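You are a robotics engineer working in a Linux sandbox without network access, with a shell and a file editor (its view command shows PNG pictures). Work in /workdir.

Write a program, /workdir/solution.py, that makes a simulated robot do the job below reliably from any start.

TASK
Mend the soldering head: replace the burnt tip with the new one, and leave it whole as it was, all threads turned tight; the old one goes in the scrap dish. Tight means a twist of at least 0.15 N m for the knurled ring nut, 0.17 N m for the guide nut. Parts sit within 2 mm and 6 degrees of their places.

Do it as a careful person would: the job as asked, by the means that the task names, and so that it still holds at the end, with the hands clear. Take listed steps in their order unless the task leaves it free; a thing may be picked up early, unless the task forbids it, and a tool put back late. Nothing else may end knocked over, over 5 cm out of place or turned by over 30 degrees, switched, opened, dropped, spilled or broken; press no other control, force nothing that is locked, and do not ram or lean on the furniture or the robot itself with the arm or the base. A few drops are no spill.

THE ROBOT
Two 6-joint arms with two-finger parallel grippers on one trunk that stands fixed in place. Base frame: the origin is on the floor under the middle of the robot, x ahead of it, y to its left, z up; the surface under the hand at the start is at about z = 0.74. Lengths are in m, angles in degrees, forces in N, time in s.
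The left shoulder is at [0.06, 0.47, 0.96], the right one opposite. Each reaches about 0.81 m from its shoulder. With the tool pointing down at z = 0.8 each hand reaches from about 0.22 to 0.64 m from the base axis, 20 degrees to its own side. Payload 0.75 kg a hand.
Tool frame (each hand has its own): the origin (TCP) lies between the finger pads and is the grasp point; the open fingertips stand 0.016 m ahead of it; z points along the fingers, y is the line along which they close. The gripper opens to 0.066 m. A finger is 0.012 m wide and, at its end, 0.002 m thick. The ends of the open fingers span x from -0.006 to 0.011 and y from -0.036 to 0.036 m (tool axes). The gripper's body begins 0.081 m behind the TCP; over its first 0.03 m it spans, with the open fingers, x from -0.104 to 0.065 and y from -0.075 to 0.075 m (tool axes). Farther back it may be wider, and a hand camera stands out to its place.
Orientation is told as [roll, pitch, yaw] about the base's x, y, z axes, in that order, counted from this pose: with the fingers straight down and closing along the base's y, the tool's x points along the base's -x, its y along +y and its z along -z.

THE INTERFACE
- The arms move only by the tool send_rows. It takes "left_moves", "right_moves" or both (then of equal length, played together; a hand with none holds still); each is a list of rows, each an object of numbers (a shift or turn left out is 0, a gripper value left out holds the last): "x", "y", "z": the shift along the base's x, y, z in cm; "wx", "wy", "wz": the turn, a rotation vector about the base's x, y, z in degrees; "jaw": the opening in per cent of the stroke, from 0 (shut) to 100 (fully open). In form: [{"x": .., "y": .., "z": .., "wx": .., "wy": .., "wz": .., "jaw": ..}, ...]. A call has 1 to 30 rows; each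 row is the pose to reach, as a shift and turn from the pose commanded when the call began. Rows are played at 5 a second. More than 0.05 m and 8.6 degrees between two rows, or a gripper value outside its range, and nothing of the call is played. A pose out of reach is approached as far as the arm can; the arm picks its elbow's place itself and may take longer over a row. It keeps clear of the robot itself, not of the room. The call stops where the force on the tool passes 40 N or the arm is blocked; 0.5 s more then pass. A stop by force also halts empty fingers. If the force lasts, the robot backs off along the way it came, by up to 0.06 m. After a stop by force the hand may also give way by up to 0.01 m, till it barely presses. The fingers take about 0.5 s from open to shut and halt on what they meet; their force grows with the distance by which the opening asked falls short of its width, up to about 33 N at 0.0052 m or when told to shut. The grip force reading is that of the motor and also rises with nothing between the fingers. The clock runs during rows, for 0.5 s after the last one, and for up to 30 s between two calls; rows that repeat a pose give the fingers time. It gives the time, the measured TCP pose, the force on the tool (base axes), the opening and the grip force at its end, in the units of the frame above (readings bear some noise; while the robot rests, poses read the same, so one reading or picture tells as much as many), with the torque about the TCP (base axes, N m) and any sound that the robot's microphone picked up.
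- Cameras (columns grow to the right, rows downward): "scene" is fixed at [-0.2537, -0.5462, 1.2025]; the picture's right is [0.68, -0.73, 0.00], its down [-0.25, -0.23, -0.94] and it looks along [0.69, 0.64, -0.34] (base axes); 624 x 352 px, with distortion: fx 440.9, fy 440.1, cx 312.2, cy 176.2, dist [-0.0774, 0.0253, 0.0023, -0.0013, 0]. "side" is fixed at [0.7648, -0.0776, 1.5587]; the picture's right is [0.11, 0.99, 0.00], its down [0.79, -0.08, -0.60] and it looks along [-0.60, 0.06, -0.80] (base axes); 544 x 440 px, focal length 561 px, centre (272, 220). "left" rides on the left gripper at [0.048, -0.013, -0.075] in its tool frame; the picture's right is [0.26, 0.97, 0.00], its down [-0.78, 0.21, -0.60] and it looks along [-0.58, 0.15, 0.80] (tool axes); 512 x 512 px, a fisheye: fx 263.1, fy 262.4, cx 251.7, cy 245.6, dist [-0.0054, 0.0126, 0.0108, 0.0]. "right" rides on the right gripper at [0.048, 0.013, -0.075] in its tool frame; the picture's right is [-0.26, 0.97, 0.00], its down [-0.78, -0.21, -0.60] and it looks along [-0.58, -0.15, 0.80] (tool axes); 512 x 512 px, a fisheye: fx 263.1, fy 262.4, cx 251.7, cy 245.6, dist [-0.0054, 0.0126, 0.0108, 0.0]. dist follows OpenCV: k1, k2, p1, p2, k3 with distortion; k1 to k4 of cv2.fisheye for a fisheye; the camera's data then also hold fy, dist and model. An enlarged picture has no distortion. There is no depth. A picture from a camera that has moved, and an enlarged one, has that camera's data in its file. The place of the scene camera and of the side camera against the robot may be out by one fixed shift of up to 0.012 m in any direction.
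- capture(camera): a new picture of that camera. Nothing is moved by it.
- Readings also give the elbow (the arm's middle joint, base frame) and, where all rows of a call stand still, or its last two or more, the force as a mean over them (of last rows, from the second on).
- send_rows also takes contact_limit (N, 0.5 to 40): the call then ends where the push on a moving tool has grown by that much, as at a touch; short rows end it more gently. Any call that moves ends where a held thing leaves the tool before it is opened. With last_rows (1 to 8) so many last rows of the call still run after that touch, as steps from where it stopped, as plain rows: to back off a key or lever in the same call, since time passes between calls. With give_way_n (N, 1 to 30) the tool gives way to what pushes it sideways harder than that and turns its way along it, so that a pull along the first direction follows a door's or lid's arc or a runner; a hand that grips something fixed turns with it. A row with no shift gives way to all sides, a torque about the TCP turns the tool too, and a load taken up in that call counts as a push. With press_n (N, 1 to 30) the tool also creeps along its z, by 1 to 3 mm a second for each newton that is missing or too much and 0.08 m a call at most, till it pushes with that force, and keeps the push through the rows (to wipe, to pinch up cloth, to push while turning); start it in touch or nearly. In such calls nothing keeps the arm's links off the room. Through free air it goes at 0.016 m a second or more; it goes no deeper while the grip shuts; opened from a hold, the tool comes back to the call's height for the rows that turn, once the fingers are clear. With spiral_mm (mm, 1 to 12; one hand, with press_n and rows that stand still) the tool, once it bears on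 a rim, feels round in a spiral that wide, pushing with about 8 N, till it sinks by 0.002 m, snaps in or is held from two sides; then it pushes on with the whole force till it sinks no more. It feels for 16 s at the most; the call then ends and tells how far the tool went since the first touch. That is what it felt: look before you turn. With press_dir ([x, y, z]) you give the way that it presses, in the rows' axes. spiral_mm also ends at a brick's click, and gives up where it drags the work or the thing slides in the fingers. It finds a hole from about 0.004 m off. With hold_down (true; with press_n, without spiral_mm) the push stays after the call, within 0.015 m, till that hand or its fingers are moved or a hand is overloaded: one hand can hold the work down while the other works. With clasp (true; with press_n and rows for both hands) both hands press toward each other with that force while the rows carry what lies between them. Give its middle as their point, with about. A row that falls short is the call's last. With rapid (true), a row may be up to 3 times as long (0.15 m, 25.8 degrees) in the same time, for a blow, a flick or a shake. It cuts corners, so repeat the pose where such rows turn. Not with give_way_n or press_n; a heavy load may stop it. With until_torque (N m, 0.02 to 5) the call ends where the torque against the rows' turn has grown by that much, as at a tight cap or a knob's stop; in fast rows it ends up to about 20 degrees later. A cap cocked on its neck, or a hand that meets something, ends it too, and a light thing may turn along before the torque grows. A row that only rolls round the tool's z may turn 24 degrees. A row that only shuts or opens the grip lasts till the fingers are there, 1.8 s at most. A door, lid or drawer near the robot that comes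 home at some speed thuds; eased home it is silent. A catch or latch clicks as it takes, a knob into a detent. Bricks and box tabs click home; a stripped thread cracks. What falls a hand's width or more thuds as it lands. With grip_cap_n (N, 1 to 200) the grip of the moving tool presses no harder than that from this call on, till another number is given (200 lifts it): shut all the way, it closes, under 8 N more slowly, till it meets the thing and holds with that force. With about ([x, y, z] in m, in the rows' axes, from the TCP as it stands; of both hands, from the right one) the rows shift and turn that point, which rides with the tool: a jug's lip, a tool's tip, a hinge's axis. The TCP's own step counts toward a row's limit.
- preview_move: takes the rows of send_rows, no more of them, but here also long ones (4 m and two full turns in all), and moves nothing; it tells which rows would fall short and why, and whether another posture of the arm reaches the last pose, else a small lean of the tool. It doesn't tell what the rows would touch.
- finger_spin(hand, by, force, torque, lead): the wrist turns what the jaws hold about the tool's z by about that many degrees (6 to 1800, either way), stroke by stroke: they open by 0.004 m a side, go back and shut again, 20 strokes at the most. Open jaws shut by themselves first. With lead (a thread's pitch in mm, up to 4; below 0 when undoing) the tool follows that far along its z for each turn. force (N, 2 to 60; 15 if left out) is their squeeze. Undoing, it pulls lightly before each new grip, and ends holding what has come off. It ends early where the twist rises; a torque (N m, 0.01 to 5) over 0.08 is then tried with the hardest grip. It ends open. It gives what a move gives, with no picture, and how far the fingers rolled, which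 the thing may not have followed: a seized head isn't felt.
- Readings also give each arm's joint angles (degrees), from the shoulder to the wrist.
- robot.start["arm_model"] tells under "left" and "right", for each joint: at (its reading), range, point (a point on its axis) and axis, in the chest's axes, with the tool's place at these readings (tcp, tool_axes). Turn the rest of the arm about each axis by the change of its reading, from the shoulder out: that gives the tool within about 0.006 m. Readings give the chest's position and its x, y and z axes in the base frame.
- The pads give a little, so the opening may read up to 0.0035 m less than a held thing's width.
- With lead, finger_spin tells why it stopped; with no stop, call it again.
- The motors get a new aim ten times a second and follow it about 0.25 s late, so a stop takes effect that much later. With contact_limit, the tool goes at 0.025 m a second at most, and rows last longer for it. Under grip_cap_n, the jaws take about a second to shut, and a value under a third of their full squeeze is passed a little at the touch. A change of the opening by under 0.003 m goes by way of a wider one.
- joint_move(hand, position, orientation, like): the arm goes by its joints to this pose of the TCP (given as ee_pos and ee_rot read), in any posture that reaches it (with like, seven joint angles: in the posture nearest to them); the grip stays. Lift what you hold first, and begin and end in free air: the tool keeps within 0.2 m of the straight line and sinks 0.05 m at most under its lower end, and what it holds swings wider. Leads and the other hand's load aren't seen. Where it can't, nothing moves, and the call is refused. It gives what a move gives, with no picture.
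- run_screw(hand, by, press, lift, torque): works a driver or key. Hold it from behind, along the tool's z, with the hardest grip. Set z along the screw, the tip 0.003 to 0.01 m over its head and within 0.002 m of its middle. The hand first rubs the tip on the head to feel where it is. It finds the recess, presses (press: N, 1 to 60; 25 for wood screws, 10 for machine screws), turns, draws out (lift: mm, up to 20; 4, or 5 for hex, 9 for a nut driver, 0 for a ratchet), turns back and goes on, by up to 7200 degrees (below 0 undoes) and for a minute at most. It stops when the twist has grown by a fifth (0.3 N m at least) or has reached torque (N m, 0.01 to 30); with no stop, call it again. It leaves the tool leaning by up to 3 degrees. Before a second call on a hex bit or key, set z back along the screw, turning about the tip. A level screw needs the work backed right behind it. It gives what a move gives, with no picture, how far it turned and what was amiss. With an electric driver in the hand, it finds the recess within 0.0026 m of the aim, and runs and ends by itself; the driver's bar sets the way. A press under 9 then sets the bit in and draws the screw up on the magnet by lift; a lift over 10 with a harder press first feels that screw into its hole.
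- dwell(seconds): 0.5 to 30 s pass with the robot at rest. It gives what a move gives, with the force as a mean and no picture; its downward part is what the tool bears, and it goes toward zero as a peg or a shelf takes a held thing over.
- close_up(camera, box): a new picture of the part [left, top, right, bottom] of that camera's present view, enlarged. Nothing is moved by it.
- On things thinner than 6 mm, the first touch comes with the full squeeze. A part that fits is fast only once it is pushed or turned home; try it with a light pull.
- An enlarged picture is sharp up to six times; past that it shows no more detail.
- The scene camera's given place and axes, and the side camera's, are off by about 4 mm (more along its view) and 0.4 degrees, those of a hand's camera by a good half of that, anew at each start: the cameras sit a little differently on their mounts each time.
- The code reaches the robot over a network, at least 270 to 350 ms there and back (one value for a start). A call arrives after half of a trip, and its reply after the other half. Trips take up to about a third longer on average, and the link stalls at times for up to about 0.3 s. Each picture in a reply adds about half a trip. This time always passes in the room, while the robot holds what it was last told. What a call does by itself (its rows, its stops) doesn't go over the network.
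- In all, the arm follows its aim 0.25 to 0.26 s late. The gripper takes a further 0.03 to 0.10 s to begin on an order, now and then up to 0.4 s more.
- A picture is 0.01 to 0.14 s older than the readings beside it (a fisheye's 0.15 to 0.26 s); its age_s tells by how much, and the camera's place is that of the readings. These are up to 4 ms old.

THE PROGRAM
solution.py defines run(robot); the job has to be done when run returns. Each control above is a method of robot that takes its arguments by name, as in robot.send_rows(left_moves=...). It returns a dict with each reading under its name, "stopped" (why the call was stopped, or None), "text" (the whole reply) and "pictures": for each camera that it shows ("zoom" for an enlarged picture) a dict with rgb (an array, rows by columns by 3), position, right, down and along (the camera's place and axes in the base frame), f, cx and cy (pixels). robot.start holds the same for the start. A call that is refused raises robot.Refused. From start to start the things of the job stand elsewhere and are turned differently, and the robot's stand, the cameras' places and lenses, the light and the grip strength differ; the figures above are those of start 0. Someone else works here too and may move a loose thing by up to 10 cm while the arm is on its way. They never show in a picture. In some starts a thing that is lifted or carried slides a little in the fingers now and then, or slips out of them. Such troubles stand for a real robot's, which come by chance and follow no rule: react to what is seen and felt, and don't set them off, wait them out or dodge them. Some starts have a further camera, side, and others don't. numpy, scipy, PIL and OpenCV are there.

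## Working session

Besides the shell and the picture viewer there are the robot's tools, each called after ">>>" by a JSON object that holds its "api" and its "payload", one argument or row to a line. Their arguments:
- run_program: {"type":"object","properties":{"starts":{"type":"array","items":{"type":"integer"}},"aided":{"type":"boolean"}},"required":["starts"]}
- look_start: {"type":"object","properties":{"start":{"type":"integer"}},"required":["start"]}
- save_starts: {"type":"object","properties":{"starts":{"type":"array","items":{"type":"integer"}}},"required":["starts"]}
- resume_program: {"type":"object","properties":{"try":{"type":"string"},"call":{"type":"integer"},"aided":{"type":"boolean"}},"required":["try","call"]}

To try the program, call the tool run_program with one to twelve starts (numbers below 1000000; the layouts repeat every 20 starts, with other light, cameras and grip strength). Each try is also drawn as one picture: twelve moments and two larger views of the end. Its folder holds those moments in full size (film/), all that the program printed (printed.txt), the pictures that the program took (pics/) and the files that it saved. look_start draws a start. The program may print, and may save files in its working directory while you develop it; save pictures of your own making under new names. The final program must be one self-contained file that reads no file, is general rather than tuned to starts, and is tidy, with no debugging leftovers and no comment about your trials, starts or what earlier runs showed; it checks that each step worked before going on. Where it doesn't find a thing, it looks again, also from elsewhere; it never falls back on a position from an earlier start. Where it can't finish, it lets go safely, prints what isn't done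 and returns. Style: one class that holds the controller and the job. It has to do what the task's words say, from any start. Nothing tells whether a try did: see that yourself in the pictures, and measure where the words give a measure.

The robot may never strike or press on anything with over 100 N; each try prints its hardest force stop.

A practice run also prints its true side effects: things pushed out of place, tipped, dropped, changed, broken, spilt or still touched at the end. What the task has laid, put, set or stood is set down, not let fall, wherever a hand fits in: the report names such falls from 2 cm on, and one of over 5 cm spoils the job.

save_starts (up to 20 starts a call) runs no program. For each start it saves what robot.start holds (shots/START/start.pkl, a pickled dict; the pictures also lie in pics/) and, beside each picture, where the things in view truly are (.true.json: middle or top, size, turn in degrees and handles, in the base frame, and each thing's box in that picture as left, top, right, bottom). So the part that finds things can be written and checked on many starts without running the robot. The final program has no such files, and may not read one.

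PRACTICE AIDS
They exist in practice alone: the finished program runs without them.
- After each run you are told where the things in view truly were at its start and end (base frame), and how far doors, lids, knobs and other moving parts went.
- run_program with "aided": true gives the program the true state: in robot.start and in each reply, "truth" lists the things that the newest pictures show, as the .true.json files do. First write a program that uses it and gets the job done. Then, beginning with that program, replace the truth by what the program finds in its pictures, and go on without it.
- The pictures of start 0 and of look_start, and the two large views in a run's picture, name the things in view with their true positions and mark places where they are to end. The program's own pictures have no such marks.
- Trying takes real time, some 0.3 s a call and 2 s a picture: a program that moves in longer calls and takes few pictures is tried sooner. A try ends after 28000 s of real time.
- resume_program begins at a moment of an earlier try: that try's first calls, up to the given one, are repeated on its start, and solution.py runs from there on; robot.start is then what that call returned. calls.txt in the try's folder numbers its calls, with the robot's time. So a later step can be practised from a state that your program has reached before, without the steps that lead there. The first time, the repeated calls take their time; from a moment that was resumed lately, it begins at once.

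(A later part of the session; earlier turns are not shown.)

```bash
cd /workdir && cat runs/030_start4/log.txt | cut -c1-220 | head -230
```

```text
===== 0 find the kit
   1 obs lz left       ok  ag 0.68 n 244 sur 1.7 [ 2.74  1.01  1.76 -0.06  0.09 -0.08] 0.1s
   1 obs lw stand      ok  ag 0.65 n 188 sur 1.5 [-1.04  2.71  6.42 -2.87  1.23  0.08] 0.0s
   1 obs lw board      ok  ag 0.75 n 423 sur 2.4 [ 2.03 -0.5  -3.98 -0.04 -0.09 -0.08] 0.1s
   2 obs rz right      ok  ag 0.68 n 250 sur 1.5 [-1.05 -2.16  1.85  0.08 -0.05 -0.12] 0.1s
   2 obs rw stand      ok  ag 0.54 n 266 sur 2.3 [-20.34  -0.11  -0.47  -0.49  -2.08   3.97] 0.0s
   2 obs rw board      ok  ag 0.72 n 274 sur 1.8 [-0.26  0.5  -1.03 -0.01  0.26  0.58] 0.0s
   2 obs rw scrap dish ok  ag 0.62 n 98 sur 1.5 [-0.35  3.53 -2.4  -3.24  0.86 -0.12] 0.0s [  54.69 -271.73  746.07] z [-3.25  0.62] yaw 94.3 TRUE[2] [  56. -272.  758.] yaw 94.0 tilt 0
MARK 1 3 t 5.0 wall 02:07:12
===== 1 unscrew the guide nut
PLAN turn guide nut left lean 0.0 hd 55
   6 sweep    l tcp [ -1.04 -69.77 940.73] z [-0.12  0.05] hd -125.3 gap 66.0 F [ 5.4 -7.5  1.3] M [0.12 0.05 0.02] q [ 52.  48.  38.   3.  93. -71.]
   7 obs lw stand      ok  ag 0.73 n 262 sur 1.6 [-2.68 -2.11 -2.05 -0.32 -0.08 -0.07] 0.1s
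   7 obs lw board      ok  ag 0.73 n 237 sur 1.9 [-0.31 -0.26  0.69 -0.1   0.15 -0.11] 0.0s
   8 sweep    l tcp [ -2.02 -67.83 896.96] z [-0.11  0.11] hd -125.2 gap 32.0 F [-5.   6.  -1.2] M [-0.04 -0.1   0.01] q [ 52.  47.  48.   3.  83. -71.]
   9 obs lw stand      ok  ag 0.64 n 337 sur 0.9 [-0.12  0.65 -0.11  0.05  0.05  0.01] 0.1s
   9 obs lw board      ok  ag 0.75 n 180 sur 1.8 [-0.07 -0.09  0.69 -0.06  0.    0.02] 0.0s
  10 obs lz guide nut  ok  ag 0.63 n 450 sur 2.3 [-0.08  0.09  1.23  0.18 -0.25 -0.03] 0.1s [ -0.61 -70.05 865.04] z [0. 0.] yaw -0.2 TRUE[10] [  0. -70. 865.] yaw -90.0 tilt 0
  13 settle 1.2 calls 3 [ 0.57 -1.48 -3.57  0.01 -0.14 -0.01] -> [-0.44  0.29  0.11 -0.13  0.14  0.03]
  14 settle 0.6 calls 0 [ 0.44  0.25 -0.26 -0.01 -0.07  0.25] -> [ 0.44  0.25 -0.26 -0.01 -0.07  0.25]
  18 obs lw stand      ok  ag 0.62 n 345 sur 1.2 [-0.7  -0.58 -0.18  0.    0.05  0.51] 0.1s
  18 obs lw board      ok  ag 0.76 n 170 sur 0.9 [ 0.09  0.    0.09 -0.02 -0.02 -0.08] 0.0s
  19 obs lz guide nut  ok  ag 0.66 n 456 sur 1.7 [ 0.21  0.05  0.91  0.37 -0.04  0.02] 0.1s [ -0.59 -70.62 866.79] z [0. 0.] yaw 0.4 TRUE[19] [  0. -71. 866.] yaw 6.0 tilt 0
  20 settle 0.7 calls 1 [-1.36  0.75 -0.4   0.21  0.27  0.55] -> [ 0.44  0.24 -0.34  0.09 -0.09  0.39]
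  23 obs lw stand      ok  ag 0.70 n 301 sur 1.5 [-1.08 -0.63 -0.18  0.    0.02 -0.46] 0.1s
  23 obs lw board      ok  ag 0.76 n 171 sur 1.1 [ 0.16  0.01  0.16 -0.01 -0.03  0.06] 0.0s
  24 obs lz guide nut  ok  ag 0.64 n 456 sur 1.1 [ 0.03  0.02  0.32  0.28 -0.16  0.01] 0.1s [ -2.25 -71.22 868.19] z [0. 0.] yaw -0.1 TRUE[24] [ -2. -71. 867.] yaw 66.0 tilt 0
  28 settle 0.7 calls 4 [ 0.04 -0.85  0.77 -0.11 -0.34 -0.91] -> [-0.29  0.2  -1.02  0.33 -0.12 -0.16]
  31 obs lw stand      ok  ag 0.55 n 349 sur 2.8 [-1.66 -1.   -0.04 -0.01  0.03  1.49] 0.1s
  31 obs lw board      ok  ag 0.76 n 174 sur 0.9 [ 0.11  0.16  0.15  0.01 -0.02  0.04] 0.0s
  32 obs lz guide nut  ok  ag 0.64 n 454 sur 1.8 [ 0.26 -0.27  0.15  0.31 -0.1   0.09] 0.1s [ -2.19 -72.49 869.51] z [0. 0.] yaw 1.4 TRUE[32] [ -1. -73. 868.] yaw 120.0 tilt 0
  36 settle 0.7 calls 4 [-1.07  0.29 -1.29  0.72 -0.08  1.03] -> [ 0.43 -0.73  1.97 -0.15 -0.29  0.11]
  39 obs lw stand      ok  ag 0.61 n 342 sur 1.6 [-0.92 -1.1  -0.16 -0.01  0.03  0.48] 0.1s
  39 obs lw board      ok  ag 0.76 n 173 sur 0.7 [ 0.02 -0.03  0.19 -0.01 -0.01  0.02] 0.0s
  40 obs lz guide nut  ok  ag 0.64 n 456 sur 1.3 [ 0.05  0.13  0.11  0.34 -0.16  0.02] 0.1s [ -2.48 -73.41 870.65] z [0. 0.] yaw 1.9 TRUE[40] [ -2. -74. 870.] yaw 173.0 tilt 0
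  42 settle 0.7 calls 2 [-1.1   1.1  -1.77  0.36  0.26  0.55] -> [-0.63 -0.42 -0.55 -0.05  0.3  -0.23]
  45 obs lw stand      ok  ag 0.63 n 357 sur 1.2 [-0.67 -0.75 -0.21  0.    0.02  0.11] 0.1s
  45 obs lw board      ok  ag 0.75 n 168 sur 0.6 [ 0.12  0.01  0.13 -0.01 -0.02 -0.  ] 0.0s
  46 obs lz guide nut  ok  ag 0.65 n 458 sur 1.1 [ 0.06  0.08  0.7   0.2  -0.12  0.01] 0.1s [ -3.04 -74.15 871.54] z [0. 0.] yaw 2.0 TRUE[46] [ -2. -74. 871.] yaw -139.0 tilt 0
  50 settle 0.7 calls 4 [-0.83 -1.15 -0.84 -0.06  0.11 -0.33] -> [-0.74 -0.08 -1.77  0.03  0.24 -0.03]
  52 obs lw stand      ok  ag 0.60 n 350 sur 0.7 [-0.31 -0.   -0.2   0.01  0.01  0.12] 0.1s
  52 obs lw board      ok  ag 0.76 n 172 sur 0.6 [-0.13  0.1   0.05  0.01  0.01 -0.02] 0.0s
  53 obs lz guide nut  ok  ag 0.64 n 454 sur 1.9 [-0.15  0.12  0.69  0.43 -0.06 -0.08] 0.1s [ -3.17 -74.24 871.49] z [0. 0.] yaw 2.1 TRUE[53] [ -2. -75. 871.] yaw 69.0 tilt 0
  55 settle 0.7 calls 2 [-0.87  0.7  -2.29  0.31  0.04  0.08] -> [-0.48  0.53  0.93 -0.1   0.01  0.04]
MARK 2 56 t 151.4 wall 02:11:47
===== 2 take off the guide nut
PLAN guide nut ('left', 'lean 0') 0.0s
  57 sweep    l tcp [ -3.58 -74.76 943.14] z [-0.   -0.05] hd -58.1 gap 31.8 F [-4.2  5.6 -2.1] M [-0.03 -0.02 -0.01] q [53. 48. 37.  3. 93. -3.]
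  58 obs lw stand      ok  ag 0.60 n 300 sur 1.0 [ 0.69 -0.3   0.21 -0.03 -0.15  0.1 ] 0.1s
  58 obs lw board      ok  ag 0.73 n 247 sur 1.7 [-0.26  0.08 -0.06  0.05  0.09 -0.11] 0.0s
  59 sweep    l tcp [ -3.   -74.91 897.19] z [-0.28  0.15] hd -57.9 gap 31.8 F [ 2.  -2.4 -1.1] M [-0.09 -0.15 -0.02] q [53. 49. 45.  3. 85. -3.]
  60 obs lw stand      ok  ag 0.61 n 343 sur 1.2 [ 0.01  0.01  0.09  0.02 -0.08  0.14] 0.1s
  60 obs lw board      ok  ag 0.71 n 213 sur 0.7 [-0.05 -0.05  0.04 -0.    0.02 -0.06] 0.0s
  61 obs lz guide nut  ok  ag 0.64 n 450 sur 1.7 [-0.2  -0.16  1.05 -0.2   0.04 -0.03] 0.1s [ -2.94 -74.27 871.22] z [0. 0.] yaw -57.8 TRUE[61] [ -2. -75. 871.] yaw 69.0 tilt 0
  61 settle 1.2 calls 0 [-0.31  0.27  2.02 -0.11 -0.32  0.09] -> [-0.31  0.27  2.02 -0.11 -0.32  0.09]
  64 settle 0.6 calls 2 [ 0.49 -0.43  2.08 -0.18 -0.22  0.04] -> [-0.26 -0.21  1.77 -0.13  0.06  0.05]
  65 gap      l tcp [ -3.57 -73.95 886.05] z [-0.13  0.24] hd -57.9 gap 23.8 F [-4.2  6.9 -2.5] M [-0.11 -0.08 -0.03] q [53. 48. 47.  3. 83. -3.]
  66 glide    l tcp [ -3.65 -73.41 892.89] z [-0.15  0.47] hd -58.0 gap 23.8 F [  7.5 -10.5  -0.1] M [ 0.08  0.14 -0.06] q [53. 48. 46.  3. 84. -3.]
        miss [ 0.09 -0.57  5.16]
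  67 glide    l tcp [ -3.66 -73.49 899.27] z [-0.18  0.33] hd -57.9 gap 23.8 F [ 4.5 -6.5 -0.1] M [ 0.07  0.08 -0.01] q [53. 48. 45.  3. 85. -3.]
        miss [ 0.1  -0.48  0.79]
  68 sweep    l tcp [-60.22 144.32 960.82] z [ 0.5  -0.39] hd -45.3 gap 23.8 F [ 1.8 -0.6  0.6] M [0.03 0.   0.01] q [ 40.   3. 106.   3.  69.  -4.]
  69 obs lw stand      ok  ag 0.75 n 43 sur 0.5 [ 0.87  0.26 -0.28  0.02 -0.01  0.  ] 0.0s
  69 obs lw board      ok  ag 0.78 n 358 sur 1.8 [-0.46  0.14 -0.14 -0.03  0.05  0.21] 0.1s
  70 sweep    l tcp [-59.1  146.   785.81] z [ 0.28 -0.17] hd -44.9 gap 23.8 F [ 0.7  0.6 -0.2] M [0.06 0.01 0.01] q [ 39.  22. 118.   3.  38.  -4.]
  71 obs lw stand      ok  ag 0.67 n 53 sur 0.5 [-0.17 -0.42 -0.13 -0.01 -0.01 -0.01] 0.0s
  71 obs lw board      ok  ag 0.77 n 447 sur 4.1 [ 0.15  1.5   0.75  0.06 -0.14 -0.01] 0.1s
  72 obs lz guide nut  ok  ag 0.69 n 445 sur 2.6 [-0.39 -0.43  2.92 -0.    0.18  0.11] 0.1s [-58.7 144.3 772.6] z [-0.13  0.35] yaw -44.6 TRUE[72] [-59. 144. 772.] yaw 82.0 tilt 0
  73 settle 2.0 calls 1 [ -1.33   0.72 -10.6    0.35   0.13  -0.35] -> [ 1.49 -0.18  0.06 -0.27 -0.1   0.26]
  74 glide    l tcp [-60.77 144.24 770.67] z [-0.03  0.32] hd -45.3 gap 23.8 F [-0.9  0.4  0.1] M [0.   0.02 0.04] q [ 40.  24. 118.   2.  36.  -3.]
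        miss [ 0.4   1.05 -1.72]
  75 gap      l tcp [-59.34 143.26 770.81] z [ 0.32 -0.03] hd -45.3 gap 31.8 F [ 1.5 -2.  -1.1] M [ 0.08  0.09 -0.1 ] q [ 40.  24. 118.   2.  35.  -3.]
  76 glide    l tcp [-58.09 142.11 809.06] z [ 0.62 -0.28] hd -45.3 gap 31.8 F [-1.2 -0.1 -1.2] M [ 0.02 -0.04 -0.02] q [ 40.  19. 117.   2.  41.  -4.]
        miss [-1.32  1.18 -3.25]
  77 obs lw stand      ok  ag 0.66 n 79 sur 1.5 [-0.24 -0.3  -0.26 -0.    0.09  0.02] 0.0s
  77 obs lw board      ok  ag 0.79 n 443 sur 1.5 [ 0.11  0.24  0.13  0.01 -0.11  0.03] 0.1s
  78 obs lz guide nut  ok  ag 0.74 n 422 sur 0.9 [ 0.04  0.22  0.51 -0.18  0.21  0.01] 0.1s [-60.12 144.05 758.08] z [ 0.19 -0.02] yaw -45.1 TRUE[78] [-60. 144. 758.] yaw 81.0 tilt 0
MARK 3 79 t 188.6 wall 02:12:59
===== 3 take off the wire guide
PLAN wire guide ('left', 'lean 0') 0.0s
  80 sweep    l tcp [ -2.19 -57.65 938.45] z [-0.12  0.44] hd -87.7 gap 31.8 F [ 1.8 -0.6 -0.8] M [-0.08  0.    0.02] q [ 52.  44.  46.   2.  89. -34.]
  81 obs lw stand      ok  ag 0.72 n 361 sur 1.5 [-1.03 -0.28 -1.16  0.01  0.1  -0.02] 0.1s
  81 obs lw board      ok  ag 0.70 n 200 sur 2.2 [-0.08 -0.18  0.55 -0.08  0.05 -0.21] 0.0s
  82 sweep    l tcp [ -2.67 -58.89 885.08] z [ 0.07 -0.02] hd -87.7 gap 31.8 F [ 1.7 -2.2  0.5] M [ 0.07 -0.02  0.01] q [ 52.  45.  55.   3.  79. -34.]
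  83 obs lw stand      ok  ag 0.68 n 368 sur 2.0 [ 0.55 -0.03  0.71  0.01 -0.18  0.1 ] 0.1s
  83 obs lw board      ok  ag 0.72 n 196 sur 2.2 [-0.21 -0.02 -0.03 -0.01  0.09 -0.14] 0.0s
  84 obs lz wire guide ok  ag 0.67 n 609 sur 3.7 [ 0.56 -0.62  0.31  0.25 -0.08  0.61] 0.1s [ -2.4  -74.78 865.05] z [0. 0.] yaw 2.3 TRUE[84] [ -3. -48. 878.] yaw -87.0 tilt 0
  84 settle 1.2 calls 0 [-0.31 -0.16 -3.33  0.04 -0.06  0.03] -> [-0.31 -0.16 -3.33  0.04 -0.06  0.03]
  86 settle 0.6 calls 1 [-0.56  0.9  -0.8   0.06  0.18  0.03] -> [-0.06  0.26 -0.82 -0.13  0.07  0.03]
  87 gap      l tcp [ -4.18 -58.56 869.01] z [-0.15  0.42] hd -87.8 gap 17.3 F [-1.7  2.8  0. ] M [-0.16 -0.09  0.03] q [ 52.  46.  56.   3.  77. -34.]
  88 glide    l tcp [ -4.27 -58.4  874.74] z [-0.35  0.62] hd -87.8 gap 17.3 F [ 8.  -9.  -0.6] M [0.09 0.09 0.01] q [ 52.  45.  55.   3.  79. -34.]
        miss [ 0.13 -0.19  6.27]
  89 glide    l tcp [ -4.27 -58.16 868.71] z [-0.15  0.42] hd -87.8 gap 17.3 F [-3.5  2.8 -3.5] M [-0.13 -0.13 -0.06] q [ 52.  45.  56.   3.  77. -34.]
        miss [ 0.1  -0.39  0.3 ]
  90 gap      l tcp [ -4.27 -58.26 868.91] z [-0.15  0.42] hd -87.8 gap 32.3 F [-2.   2.3 -0.7] M [-0.06 -0.13 -0.02] q [ 52.  45.  56.   3.  77. -34.]
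!!!!! TROUBLE 90 Trouble('the wire guide is stuck') ['<lambda>:1325', 'shelve:1190', 'carry:1174', 'take:1113']
PLAN wire guide ('left', 'lean 0') 0.0s
  91 sweep    l tcp [ -4.42 -58.33 937.24] z [-0.1   0.36] hd -87.6 gap 32.3 F [-0.6  1.8 -2.3] M [-0.16 -0.07  0.01] q [ 52.  43.  47.   3.  89. -34.]
  92 obs lw stand      ok  ag 0.70 n 358 sur 1.1 [-0.49  0.12 -0.37  0.03  0.05  0.04] 0.1s
  92 obs lw board      ok  ag 0.73 n 200 sur 1.1 [-0.02 -0.06 -0.07 -0.01  0.02 -0.1 ] 0.0s
  93 sweep    l tcp [ -3.33 -58.39 886.29] z [-0.03 -0.18] hd -87.6 gap 32.3 F [ 4.8 -4.9  1.2] M [0.16 0.08 0.02] q [ 52.  44.  55.   3.  79. -34.]
  94 obs lw stand      ok  ag 0.66 n 397 sur 1.4 [ 0.31  0.11  0.06  0.01 -0.14  0.07] 0.1s
  94 obs lw board      ok  ag 0.71 n 198 sur 1.6 [-0.14 -0.03 -0.18 -0.02  0.06 -0.07] 0.0s
  95 obs lz wire guide ok  ag 0.66 n 620 sur 1.8 [-0.61  0.23  0.58  0.18 -0.03  0.49] 0.1s [ -2.76 -74.43 864.89] z [-0.04 -0.15] yaw 2.8 TRUE[95] [ -4. -47. 878.] yaw -87.0 tilt 0
  97 settle 1.2 calls 2 [-0.4   0.01 -5.11  0.36 -0.12  0.28] -> [-0.59 -0.09 -1.29  0.23  0.08 -0.07]
 100 settle 0.6 calls 2 [ 0.7   0.36 -1.41  0.04  0.04  0.31] -> [ 0.25 -0.14 -0.44 -0.06  0.27 -0.29]
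 101 gap      l tcp [ -3.87 -59.53 868.4 ] z [ 0.3  -0.19] hd -87.5 gap 17.3 F [ 1.9 -2.9  0.2] M [0.18 0.03 0.  ] q [ 52.  45.  57.   3.  76. -34.]
 102 glide    l tcp [ -4.03 -58.86 876.66] z [0.2  0.11] hd -87.4 gap 17.3 F [ 2.8 -3.9 -0.8] M [0.12 0.14 0.06] q [ 52.  45.  56.   2.  78. -34.]
        miss [ 0.19 -0.72  3.74]
 103 glide    l tcp [ -3.72 -59.63 894.59] z [0.11 0.22] hd -87.3 gap 17.3 F [ 4.8 -5.9 -1.2] M [ 0.1   0.13 -0.02] q [ 52.  44.  53.   2.  81. -34.]
        miss [-0.12  0.02  3.82]
 104 sweep    l tcp [  0.99 162.48 957.44] z [ 0.73 -0.58] hd -90.3 gap 17.3 F [ 4.7 -1.9  0.3] M [ 0.09  0.14 -0.01] q [ 32.  10.  98.   3.  70. -57.]
 105 obs lw stand      ok  ag 0.56 n 101 sur 0.8 [ 0.23 -0.68  0.53 -0.09  0.01  0.1 ] 0.0s
 105 obs lw board      ok  ag 0.76 n 397 sur 0.8 [-0.09 -0.25  0.1  -0.05  0.02  0.06] 0.0s
 106 sweep    l tcp [  2.2  165.98 781.94] z [ 0.53 -0.51] hd -90.2 gap 17.3 F [ 1.3 -0.5 -1.8] M [0.02 0.07 0.01] q [ 31.  27. 110.   3.  41. -57.]
 107 obs lw stand      ok  ag 0.63 n 156 sur 1.3 [ 0.21 -0.93  0.23 -0.02 -0.04  0.01] 0.0s
 107 obs lw board      ok  ag 0.75 n 510 sur 3.0 [ 0.07  1.25  0.18  0.03 -0.01  0.05] 0.1s
 108 obs lz wire guide ok  ag 0.73 n 659 sur 1.5 [-0.48 -0.53  0.48 -0.15 -0.2  -0.36] 0.1s [  2.38 150.5  778.66] z [-0.46  0.36] yaw -0.5 TRUE[108] [  3. 178. 791.] yaw -90.0 tilt 1
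 109 settle 2.0 calls 1 [-2.51 -0.42 -6.67  0.35  0.46  0.49] -> [-0.56 -1.33  1.09 -0.15  0.11  0.17]
 110 glide    l tcp [  0.69 165.37 771.42] z [ 0.19 -0.36] hd -89.8 gap 17.3 F [-0.2 -0.4  1.1] M [0.15 0.13 0.02] q [ 31.  28. 110.   3.  40. -57.]
        miss [-0.71  0.03 -1.99]
 111 gap      l tcp [  0.89 165.27 771.42] z [ 0.19 -0.35] hd -89.8 gap 32.3 F [ 0.5 -0.1 -0.5] M [0.05 0.11 0.  ] q [ 31.  28. 110.   3.  40. -57.]
 112 glide    l tcp [  0.84 164.99 807.91] z [ 0.4  -0.59] hd -89.9 gap 32.3 F [-0.9  0.1 -0.3] M [ 0.01 -0.14 -0.01] q [ 31.  23. 109.   3.  45. -57.]
        miss [ 0.01  0.33 -1.49]
 113 obs lw stand      ok  ag 0.65 n 224 sur 1.2 [-0.23 -0.34 -0.02  0.02  0.01 -0.02] 0.1s
 113 obs lw board      ok  ag 0.78 n 556 sur 1.3 [-0.02  0.29 -0.02 -0.01 -0.    0.03] 0.1s
 114 obs lz wire guide ok  ag 0.69 n 605 sur 0.8 [ 0.49 -0.27 -0.09  0.29 -0.25 -0.08] 0.1s [  1.2  149.71 767.99] z [-0.18 -0.21] yaw -0.1 TRUE[114] [  1. 177. 781.] yaw -90.0 tilt 0
MARK 4 115 t 242.1 wall 02:14:47
===== 4 unscrew the ring nut
PLAN turn ring nut left lean 0.0 hd 30
 116 sweep    l tcp [ -5.29  -4.36 939.8 ] z [-0.06  0.21] hd -147.7 gap 32.3 F [ 2.3 -1.9  0.2] M [0.05 0.1  0.01] q [ 48.  32.  67.   3.  80. -97.]
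 117 obs lw stand      ok  ag 0.65 n 352 sur 0.9 [ 0.19  0.12 -0.52  0.    0.05  0.02] 0.1s
 117 obs lw board      ok  ag 0.77 n 338 sur 1.4 [ 0.13  0.16 -0.02  0.02 -0.05 -0.11] 0.1s
 118 sweep    l tcp [ -4.97  -5.47 867.19] z [ 0.2  -0.07] hd -147.4 gap 34.3 F [ 4.1 -4.1  0.1] M [0.09 0.1  0.01] q [ 48.  36.  74.   3.  68. -97.]
 119 obs lw stand      ok  ag 0.72 n 339 sur 1.0 [ 0.05  0.17 -0.44 -0.01  0.03  0.05] 0.1s
 119 obs lw board      ok  ag 0.73 n 320 sur 1.6 [ 0.13  0.14  0.44 -0.01 -0.07 -0.02] 0.1s
 120 obs lz ring nut   ok  ag 0.51 n 431 sur 4.0 [0.12 0.25 1.61 0.3  0.81 0.  ] 0.1s [ -5.66  -4.88 833.06] z [0. 0.] yaw 2.4 TRUE[120] [ -5.  -5. 833.] yaw -87.0 tilt 0
 121 settle 1.2 calls 1 [-1.59  1.36 -4.92  0.17  0.3  -0.11] -> [ 0.84 -0.04  0.34 -0.15 -0.23  0.27]
 122 settle 0.6 calls 0 [ 0.29 -0.43 -0.02 -0.06  0.03 -0.01] -> [ 0.29 -0.43 -0.02 -0.06  0.03 -0.01]
 127 obs lw stand      ok  ag 0.71 n 318 sur 1.1 [-0.29  0.09 -0.36  0.01  0.02  0.19] 0.1s
 127 obs lw board      ok  ag 0.69 n 299 sur 0.9 [-0.2  -0.23  0.   -0.02  0.03  0.02] 0.0s
 128 obs lz ring nut   ok  ag 0.61 n 438 sur 1.4 [-0.01  0.08  0.24  0.25  0.33 -0.  ] 0.1s [ -5.74  -4.56 834.35] z [0. 0.] yaw 2.6 TRUE[128] [ -5.  -5. 834.] yaw 127.0 tilt 0
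 130 settle 0.7 calls 2 [-1.11 -0.19 -1.75  0.07  0.16 -0.17] -> [ 0.25 -0.49 -1.88  0.05 -0.08  0.17]
 134 obs lw stand      ok  ag 0.71 n 326 sur 0.6 [ 0.37 -0.34 -0.1   0.   -0.   -0.01] 0.1s
 134 obs lw board      ok  ag 0.72 n 299 sur 1.0 [ 0.14 -0.14  0.12 -0.01 -0.03  0.03] 0.1s
 135 obs lz ring nut   ok  ag 0.61 n 439 sur 0.9 [ 0.08 -0.    0.01  0.19  0.16 -0.  ] 0.1s [ -5.45  -4.71 835.44] z [0. 0.] yaw 2.6 TRUE[135] [ -5.  -5. 835.] yaw -57.0 tilt 0
 137 settle 0.7 calls 2 [-0.75  0.74 -2.56  0.22  0.32 -0.34] -> [ 0.39 -0.39 -0.02 -0.12  0.17 -0.23]
 141 obs lw stand      ok  ag 0.71 n 334 sur 0.5 [ 0.19 -0.02 -0.11  0.01  0.01 -0.1 ] 0.1s
 141 obs lw board      ok  ag 0.71 n 297 sur 1.2 [-0.21 -0.02  0.1   0.02  0.03  0.04] 0.0s
 142 obs lz ring nut   ok  ag 0.60 n 434 sur 2.2 [ 0.2  -0.34  0.07  0.23  0.25 -0.  ] 0.1s [ -4.9   -4.88 836.67] z [0. 0.] yaw 2.4 TRUE[142] [ -4.  -5. 836.] yaw 115.0 tilt 0
 145 settle 0.7 calls 3 [-1.37  2.07 -1.46  0.44  0.79 -0.26] -> [-0.03  0.61 -1.13 -0.02  0.38  0.26]
 149 obs lw stand      ok  ag 0.72 n 333 sur 0.5 [ 0.29 -0.19 -0.07  0.   -0.   -0.09] 0.1s
 149 obs lw board      ok  ag 0.70 n 301 sur 1.3 [ 0.25 -0.22  0.09 -0.03 -0.04  0.  ] 0.1s
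 150 obs lz ring nut   ok  ag 0.65 n 439 sur 2.2 [ 0.41 -0.02  0.21  0.25  0.26  0.01] 0.1s [ -4.66  -4.87 837.42] z [0. 0.] yaw 2.3 TRUE[150] [ -4.  -5. 837.] yaw -74.0 tilt 0
 152 settle 0.7 calls 2 [-1.29  0.69 -1.53  0.29  0.44 -0.03] -> [ 0.32  0.13 -1.37  0.15  0.22  0.08]
 154 obs lw stand      ok  ag 0.71 n 333 sur 0.6 [-0.33  0.28 -0.12  0.01 -0.01 -0.01] 0.1s
 154 obs lw board      ok  ag 0.69 n 299 sur 0.6 [-0.12  0.04  0.04  0.02  0.02 -0.02] 0.1s
 155 obs lz ring nut   ok  ag 0.62 n 438 sur 0.4 [-0.03  0.08 -0.02  0.06 -0.05 -0.  ] 0.1s [ -4.86  -4.62 837.5 ] z [0. 0.] yaw 2.3 TRUE[155] [ -4.  -5. 837.] yaw 103.0 tilt 0
 156 settle 0.7 calls 1 [-1.57  0.8  -1.68  0.2   0.59 -0.19] -> [ 0.39  0.6  -1.85  0.15  0.09  0.26]
MARK 5 157 t 344.3 wall 02:18:19
===== 5 take off the sleeve and the ring nut
PLAN sleeve ('left', 'lean 0') 0.0s
 158 sweep    l tcp [ -3.86  -6.39 940.42] z [-0.28  0.17] hd -42.7 gap 33.8 F [-0.6  1.4 -0.9] M [-0.01  0.    0.01] q [48. 33. 65.  3. 81.  7.]
 159 obs lw stand      ok  ag 0.65 n 335 sur 1.2 [ 0.68 -0.47  0.34 -0.1  -0.15 -0.11] 0.1s
 159 obs lw board      ok  ag 0.76 n 373 sur 2.9 [-0.2   0.64 -0.03  0.16  0.07 -0.  ] 0.1s
 160 sweep    l tcp [ -3.03  -7.02 895.39] z [-0.19  0.18] hd -42.7 gap 25.7 F [-1.7  2.1 -0.2] M [0.02 0.08 0.04] q [48. 35. 70.  3. 74.  7.]
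 161 obs lw stand      ok  ag 0.66 n 360 sur 0.9 [ 0.14 -0.    0.07 -0.05 -0.09  0.  ] 0.1s
 161 obs lw board      ok  ag 0.78 n 357 sur 1.1 [-0.14  0.14  0.04  0.05  0.02  0.01] 0.1s
 162 obs lz sleeve     ok  ag 0.72 n 181 sur 0.7 [-0.14  0.    0.45 -0.04  0.01 -0.  ] 0.1s [ -4.66  -4.84 852.01] z [0. 0.] yaw -42.7 TRUE[162] [ -4.  -5. 852.] yaw -86.0 tilt 0
 163 settle 1.2 calls 1 [-0.22 -0.11 -4.6  -0.14 -0.14  0.11] -> [ 0.14 -0.32  2.22 -0.17 -0.12  0.09]
 165 settle 0.6 calls 1 [ 0.8  -0.33 -0.52  0.06 -0.06  0.12] -> [-0.02 -0.08 -0.5   0.26  0.16  0.14]
 166 gap      l tcp [ -1.37  -7.68 873.51] z [ 0.4  -0.32] hd -42.5 gap 11.0 F [ 1.7 -1.5  0.7] M [0.1  0.12 0.04] q [48. 36. 73.  3. 69.  8.]
 167 glide    l tcp [ -2.6   -6.55 883.56] z [ 0.11 -0.04] hd -42.5 gap 11.0 F [-3.4  3.4 -2.4] M [-0.08 -0.09  0.02] q [48. 35. 72.  3. 71.  8.]
        miss [ 1.3  -1.16  1.95]
 168 glide    l tcp [ -1.71  -7.49 943.53] z [ 0.26 -0.04] hd -42.5 gap 11.0 F [ 5.9 -6.2  0.4] M [0.12 0.08 0.01] q [48. 33. 65.  3. 81.  8.]
        miss [ 0.37 -0.23  4.98]
 169 sweep    l tcp [-54.52 192.18 976.7 ] z [ 1.   -0.59] hd -30.1 gap 11.0 F [-0.8  0.3 -0.8] M [-0.08 -0.05 -0.01] q [ 33.  -3. 109.   3.  70.   5.]
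 170 obs lw stand      ok  ag 0.47 n 136 sur 1.3 [-1.23 -0.83  0.38 -0.09  0.13 -0.05] 0.0s
 170 obs lw board      ok  ag 0.80 n 302 sur 1.9 [ 0.65 -0.24 -0.21 -0.04 -0.05  0.05] 0.1s
 171 sweep    l tcp [-53.87 191.76 810.16] z [ 0.52 -0.32] hd -29.9 gap 11.0 F [-1.3  0.7 -0.3] M [0.01 0.13 0.02] q [ 33.  15. 123.   3.  39.   5.]
 172 obs lw stand      ok  ag 0.60 n 31 sur 0.7 [ 0.68 -0.13  0.3  -0.05 -0.03  0.09] 0.0s
 172 obs lw board      ok  ag 0.78 n 361 sur 1.3 [ 0.15  0.77 -0.15  0.06 -0.04 -0.05] 0.1s
 173 obs lz sleeve     ok  ag 0.77 n 250 sur 1.1 [ 0.52 -0.05  0.51 -0.14  0.04  0.03] 0.1s [-57.41 192.71 789.46] z [0.03 0.27] yaw -30.0 TRUE[173] [-57. 192. 789.] yaw -73.0 tilt 0
 174 settle 2.0 calls 1 [-0.6   1.37 -7.46  0.27 -0.03  0.04] -> [-1.53  1.01  0.04  0.11  0.21 -0.03]
 175 glide    l tcp [-53.24 191.24 790.58] z [ 0.85 -0.21] hd -29.8 gap 11.0 F [ 1.4 -1.1  4.7] M [ 0.11  0.27 -0.01] q [ 33.  18. 124.   2.  35.   5.]
        miss [-1.41  0.95 -2.2 ]
 176 gap      l tcp [-53.54 191.46 790.59] z [ 0.76 -0.17] hd -29.8 gap 26.0 F [-1.   0.3 -0.2] M [-0.09 -0.11  0.04] q [ 33.  18. 124.   2.  36.   5.]
 177 glide    l tcp [-51.76 191.22 826.06] z [ 1.04 -0.14] hd -29.7 gap 26.0 F [ 0.5 -0.9 -0.3] M [0.04 0.04 0.03] q [ 33.  13. 123.   2.  42.   5.]
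        miss [-1.83  0.21 -0.47]
 178 obs lw stand      NO  ag 0.10 n 15 sur 0.1 [-0.05  0.02 -0.03  0.    0.01  0.  ] 0.0s
 178 obs lw board      ok  ag 0.79 n 411 sur 2.3 [-0.37 -0.46  0.2  -0.07  0.03  0.06] 0.1s
 179 obs lz ring nut   ok  ag 0.74 n 382 sur 1.0 [-0.03  0.42  0.02 -0.73 -0.08  0.01] 0.1s [-56.27 193.33 759.  ] z [0.25 0.56] yaw -29.9 TRUE[179] [-56. 192. 759.] yaw 114.0 tilt 0
 180 obs lz sleeve     ok  ag 0.77 n 225 sur 2.0 [0.36 0.01 0.79 0.12 0.4  0.  ] 0.1s [-55.88 193.21 769.1 ] z [0.33 0.08] yaw -29.9 TRUE[180] [-55. 192. 769.] yaw -72.0 tilt 0
MARK 6 181 t 384.6 wall 02:19:57
===== 6 scrap the burnt tip
PLAN burnt tip ('right', 'lean 35') 0.0s
 182 sweep    l tcp [-52.02 190.75 942.76] z [ 1.31 -0.39] hd -29.6 gap 26.0 F [ 0.9 -0.1 -1.2] M [-0.05 -0.09  0.02] q [ 33.  -0. 113.   3.  64.   5.]
 184 sweep    r tcp [ -6.18  -6.09 941.57] z [15.24 28.88] hd 62.2 gap 66.0 F [3.1 5.7 0.5] M [-0.14  0.07 -0.06] q [ 59.  39.  60.   2.  45. -11.]
 185 obs rw stand      ok  ag 0.73 n 324 sur 1.7 [ 5.59 -2.96 -0.39 -0.35 -0.59 -0.19] 0.1s
 185 obs rw board      ok  ag 0.80 n 365 sur 1.0 [-0.04  0.07 -0.23  0.02  0.12 -0.07] 0.1s
 186 sweep    r tcp [ -5.16  -7.52 917.95] z [15.23 29.05] hd 62.6 gap 24.0 F [ 1.   1.  -0.3] M [ 0.09 -0.06 -0.03] q [ 59.  40.  63.   2.  41. -12.]
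 187 obs rw stand      ok  ag 0.76 n 389 sur 0.7 [0.17 0.06 0.11 0.01 0.02 0.02] 0.1s
 187 obs rw board      ok  ag 0.77 n 369 sur 0.6 [-0.02  0.01 -0.01  0.    0.04 -0.05] 0.1s
 188 obs rz burnt tip  ok  ag 0.82 n 128 sur 1.1 [ 0.05  0.24  0.26 -0.03  0.02 -0.01] 0.0s [ -4.81  -4.77 862.02] z [0. 0.] yaw 62.3 TRUE[188] [ -4.  -5. 862.] yaw -86.0 tilt 0
 191 settle 1.2 calls 3 [-0.53  1.76 -3.79  0.21  0.05 -0.26] -> [ 0.19  0.51  1.11  0.09 -0.03 -0.34]
 198 settle 0.6 calls 6 [ 1.26  0.64  0.18  0.29 -0.14 -0.14] -> [-0.69  0.37 -1.2   0.01  0.22  0.35]
 199 gap      r tcp [ -5.26  -5.9  878.1 ] z [15.52 29.32] hd 62.1 gap 7.7 F [-1.4 -2.8  0.2] M [-0.02 -0.04  0.01] q [ 59.  43.  66.   2.  35. -12.]
 200 glide    r tcp [ -5.59  -6.68 884.21] z [15.44 28.98] hd 61.9 gap 7.5 F [-0.6 -0.7 -3.2] M [ 0.17 -0.13 -0.02] q [ 59.  43.  66.   2.  36. -11.]
        miss [0.33 0.84 5.93]
 201 glide    r tcp [ -4.96  -6.43 905.24] z [15.42 29.  ] hd 62.0 gap 7.5 F [ 2.3  4.7 -1.1] M [-0.02 -0.01  0.  ] q [ 59.  41.  64.   1.  39. -11.]
        miss [-0.29  0.58  6.3 ]
 202 sweep    r tcp [  57.31 -253.27  963.55] z [ -1.48 -24.12] hd 77.5 gap 7.5 F [-5.4 -5.6 -3. ] M [ 0.07 -0.15  0.04] q [ 45.  48.  38. -20. 112. -44.]
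 203 obs rw stand      NO  ag 0.00 n 0 sur 0.0 [-0. -0. -0.  0.  0.  0.] 0.0s
 203 obs rw board      ok  ag 0.80 n 70 sur 0.8 [-1.5   0.54  0.53  0.1   0.19  0.03] 0.0s
 203 obs rw scrap dish ok  ag 0.75 n 45 sur 1.7 [-1.13 -1.77 -2.3  -0.51  0.59 -0.03] 0.0s [  56.72 -272.67  743.34] z [-3.73  1.12] yaw 94.2 TRUE[203] [  56. -272.  758.] yaw 94.0 tilt 0
 204 sweep    r tcp [  58.94 -253.53  801.97] z [ -0.82 -24.06] hd 77.2 gap 7.5 F [ 0.   1.6 -0.2] M [ 0.09 -0.06  0.03] q [ 45.  54.  56. -19.  88. -36.]
 205 obs rw stand      NO  ag 0.10 n 30 sur 0.7 [ 0.22 -0.26 -0.73 -0.06 -0.   -0.04] 0.0s
 205 obs rw board      ok  ag 0.55 n 131 sur 0.4 [ 0.44  0.28  0.1   0.02 -0.04 -0.06] 0.0s
 206 obs rz burnt tip  ok  ag 0.75 n 151 sur 1.7 [ 0.28 -0.07  1.01 -0.25 -1.57 -0.  ] 0.1s [  56.89 -266.37  793.11] z [ 6.91 48.39] yaw 73.0 TRUE[206] [  58. -266.  792.] yaw -53.0 tilt 60
 207 settle 3.0 calls 1 [-1.19 -2.39 -6.76 -1.87  0.43 -0.3 ] -> [-0.04  0.74 -0.5  -0.21  0.1   0.25]
 208 glide    r tcp [  58.65 -255.25  778.65] z [ -1.03 -25.52] hd 77.1 gap 7.5 F [-4.  -4.   2.4] M [ 0.06 -0.12  0.07] q [ 45.  58.  55. -19.  87. -35.]
        miss [-0.92 -0.62 -4.21]
 209 glide    r tcp [  59.45 -254.75  777.55] z [ -1.07 -25.53] hd 76.8 gap 7.5 F [5.1 6.  3.4] M [-0.34  0.1  -0.02] q [ 45.  58.  54. -19.  87. -35.]
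        miss [-1.71 -1.12 -4.11]
 210 gap      r tcp [  59.35 -254.85  777.15] z [ -1.07 -25.53] hd 76.8 gap 23.5 F [ 3.7  3.2 -0.8] M [-0.11  0.09 -0.07] q [ 45.  58.  54. -19.  87. -35.]
 211 glide    r tcp [  58.06 -255.54  807.35] z [ -1.44 -25.74] hd 76.8 gap 23.5 F [-0.4  1.  -0.8] M [-0.03  0.1  -0.07] q [ 45.  55.  54. -19.  91. -36.]
        miss [1.35 0.73 4.78]
 212 obs rw stand      NO  ag 0.01 n 22 sur 0.0 [ 0.02 -0.   -0.02 -0.   -0.   -0.  ] 0.0s
 212 obs rw board      ok  ag 0.66 n 180 sur 0.7 [ 0.12 -0.34 -0.16 -0.01  0.    0.01] 0.0s
MARK 7 213 t 436.4 wall 02:21:33
```

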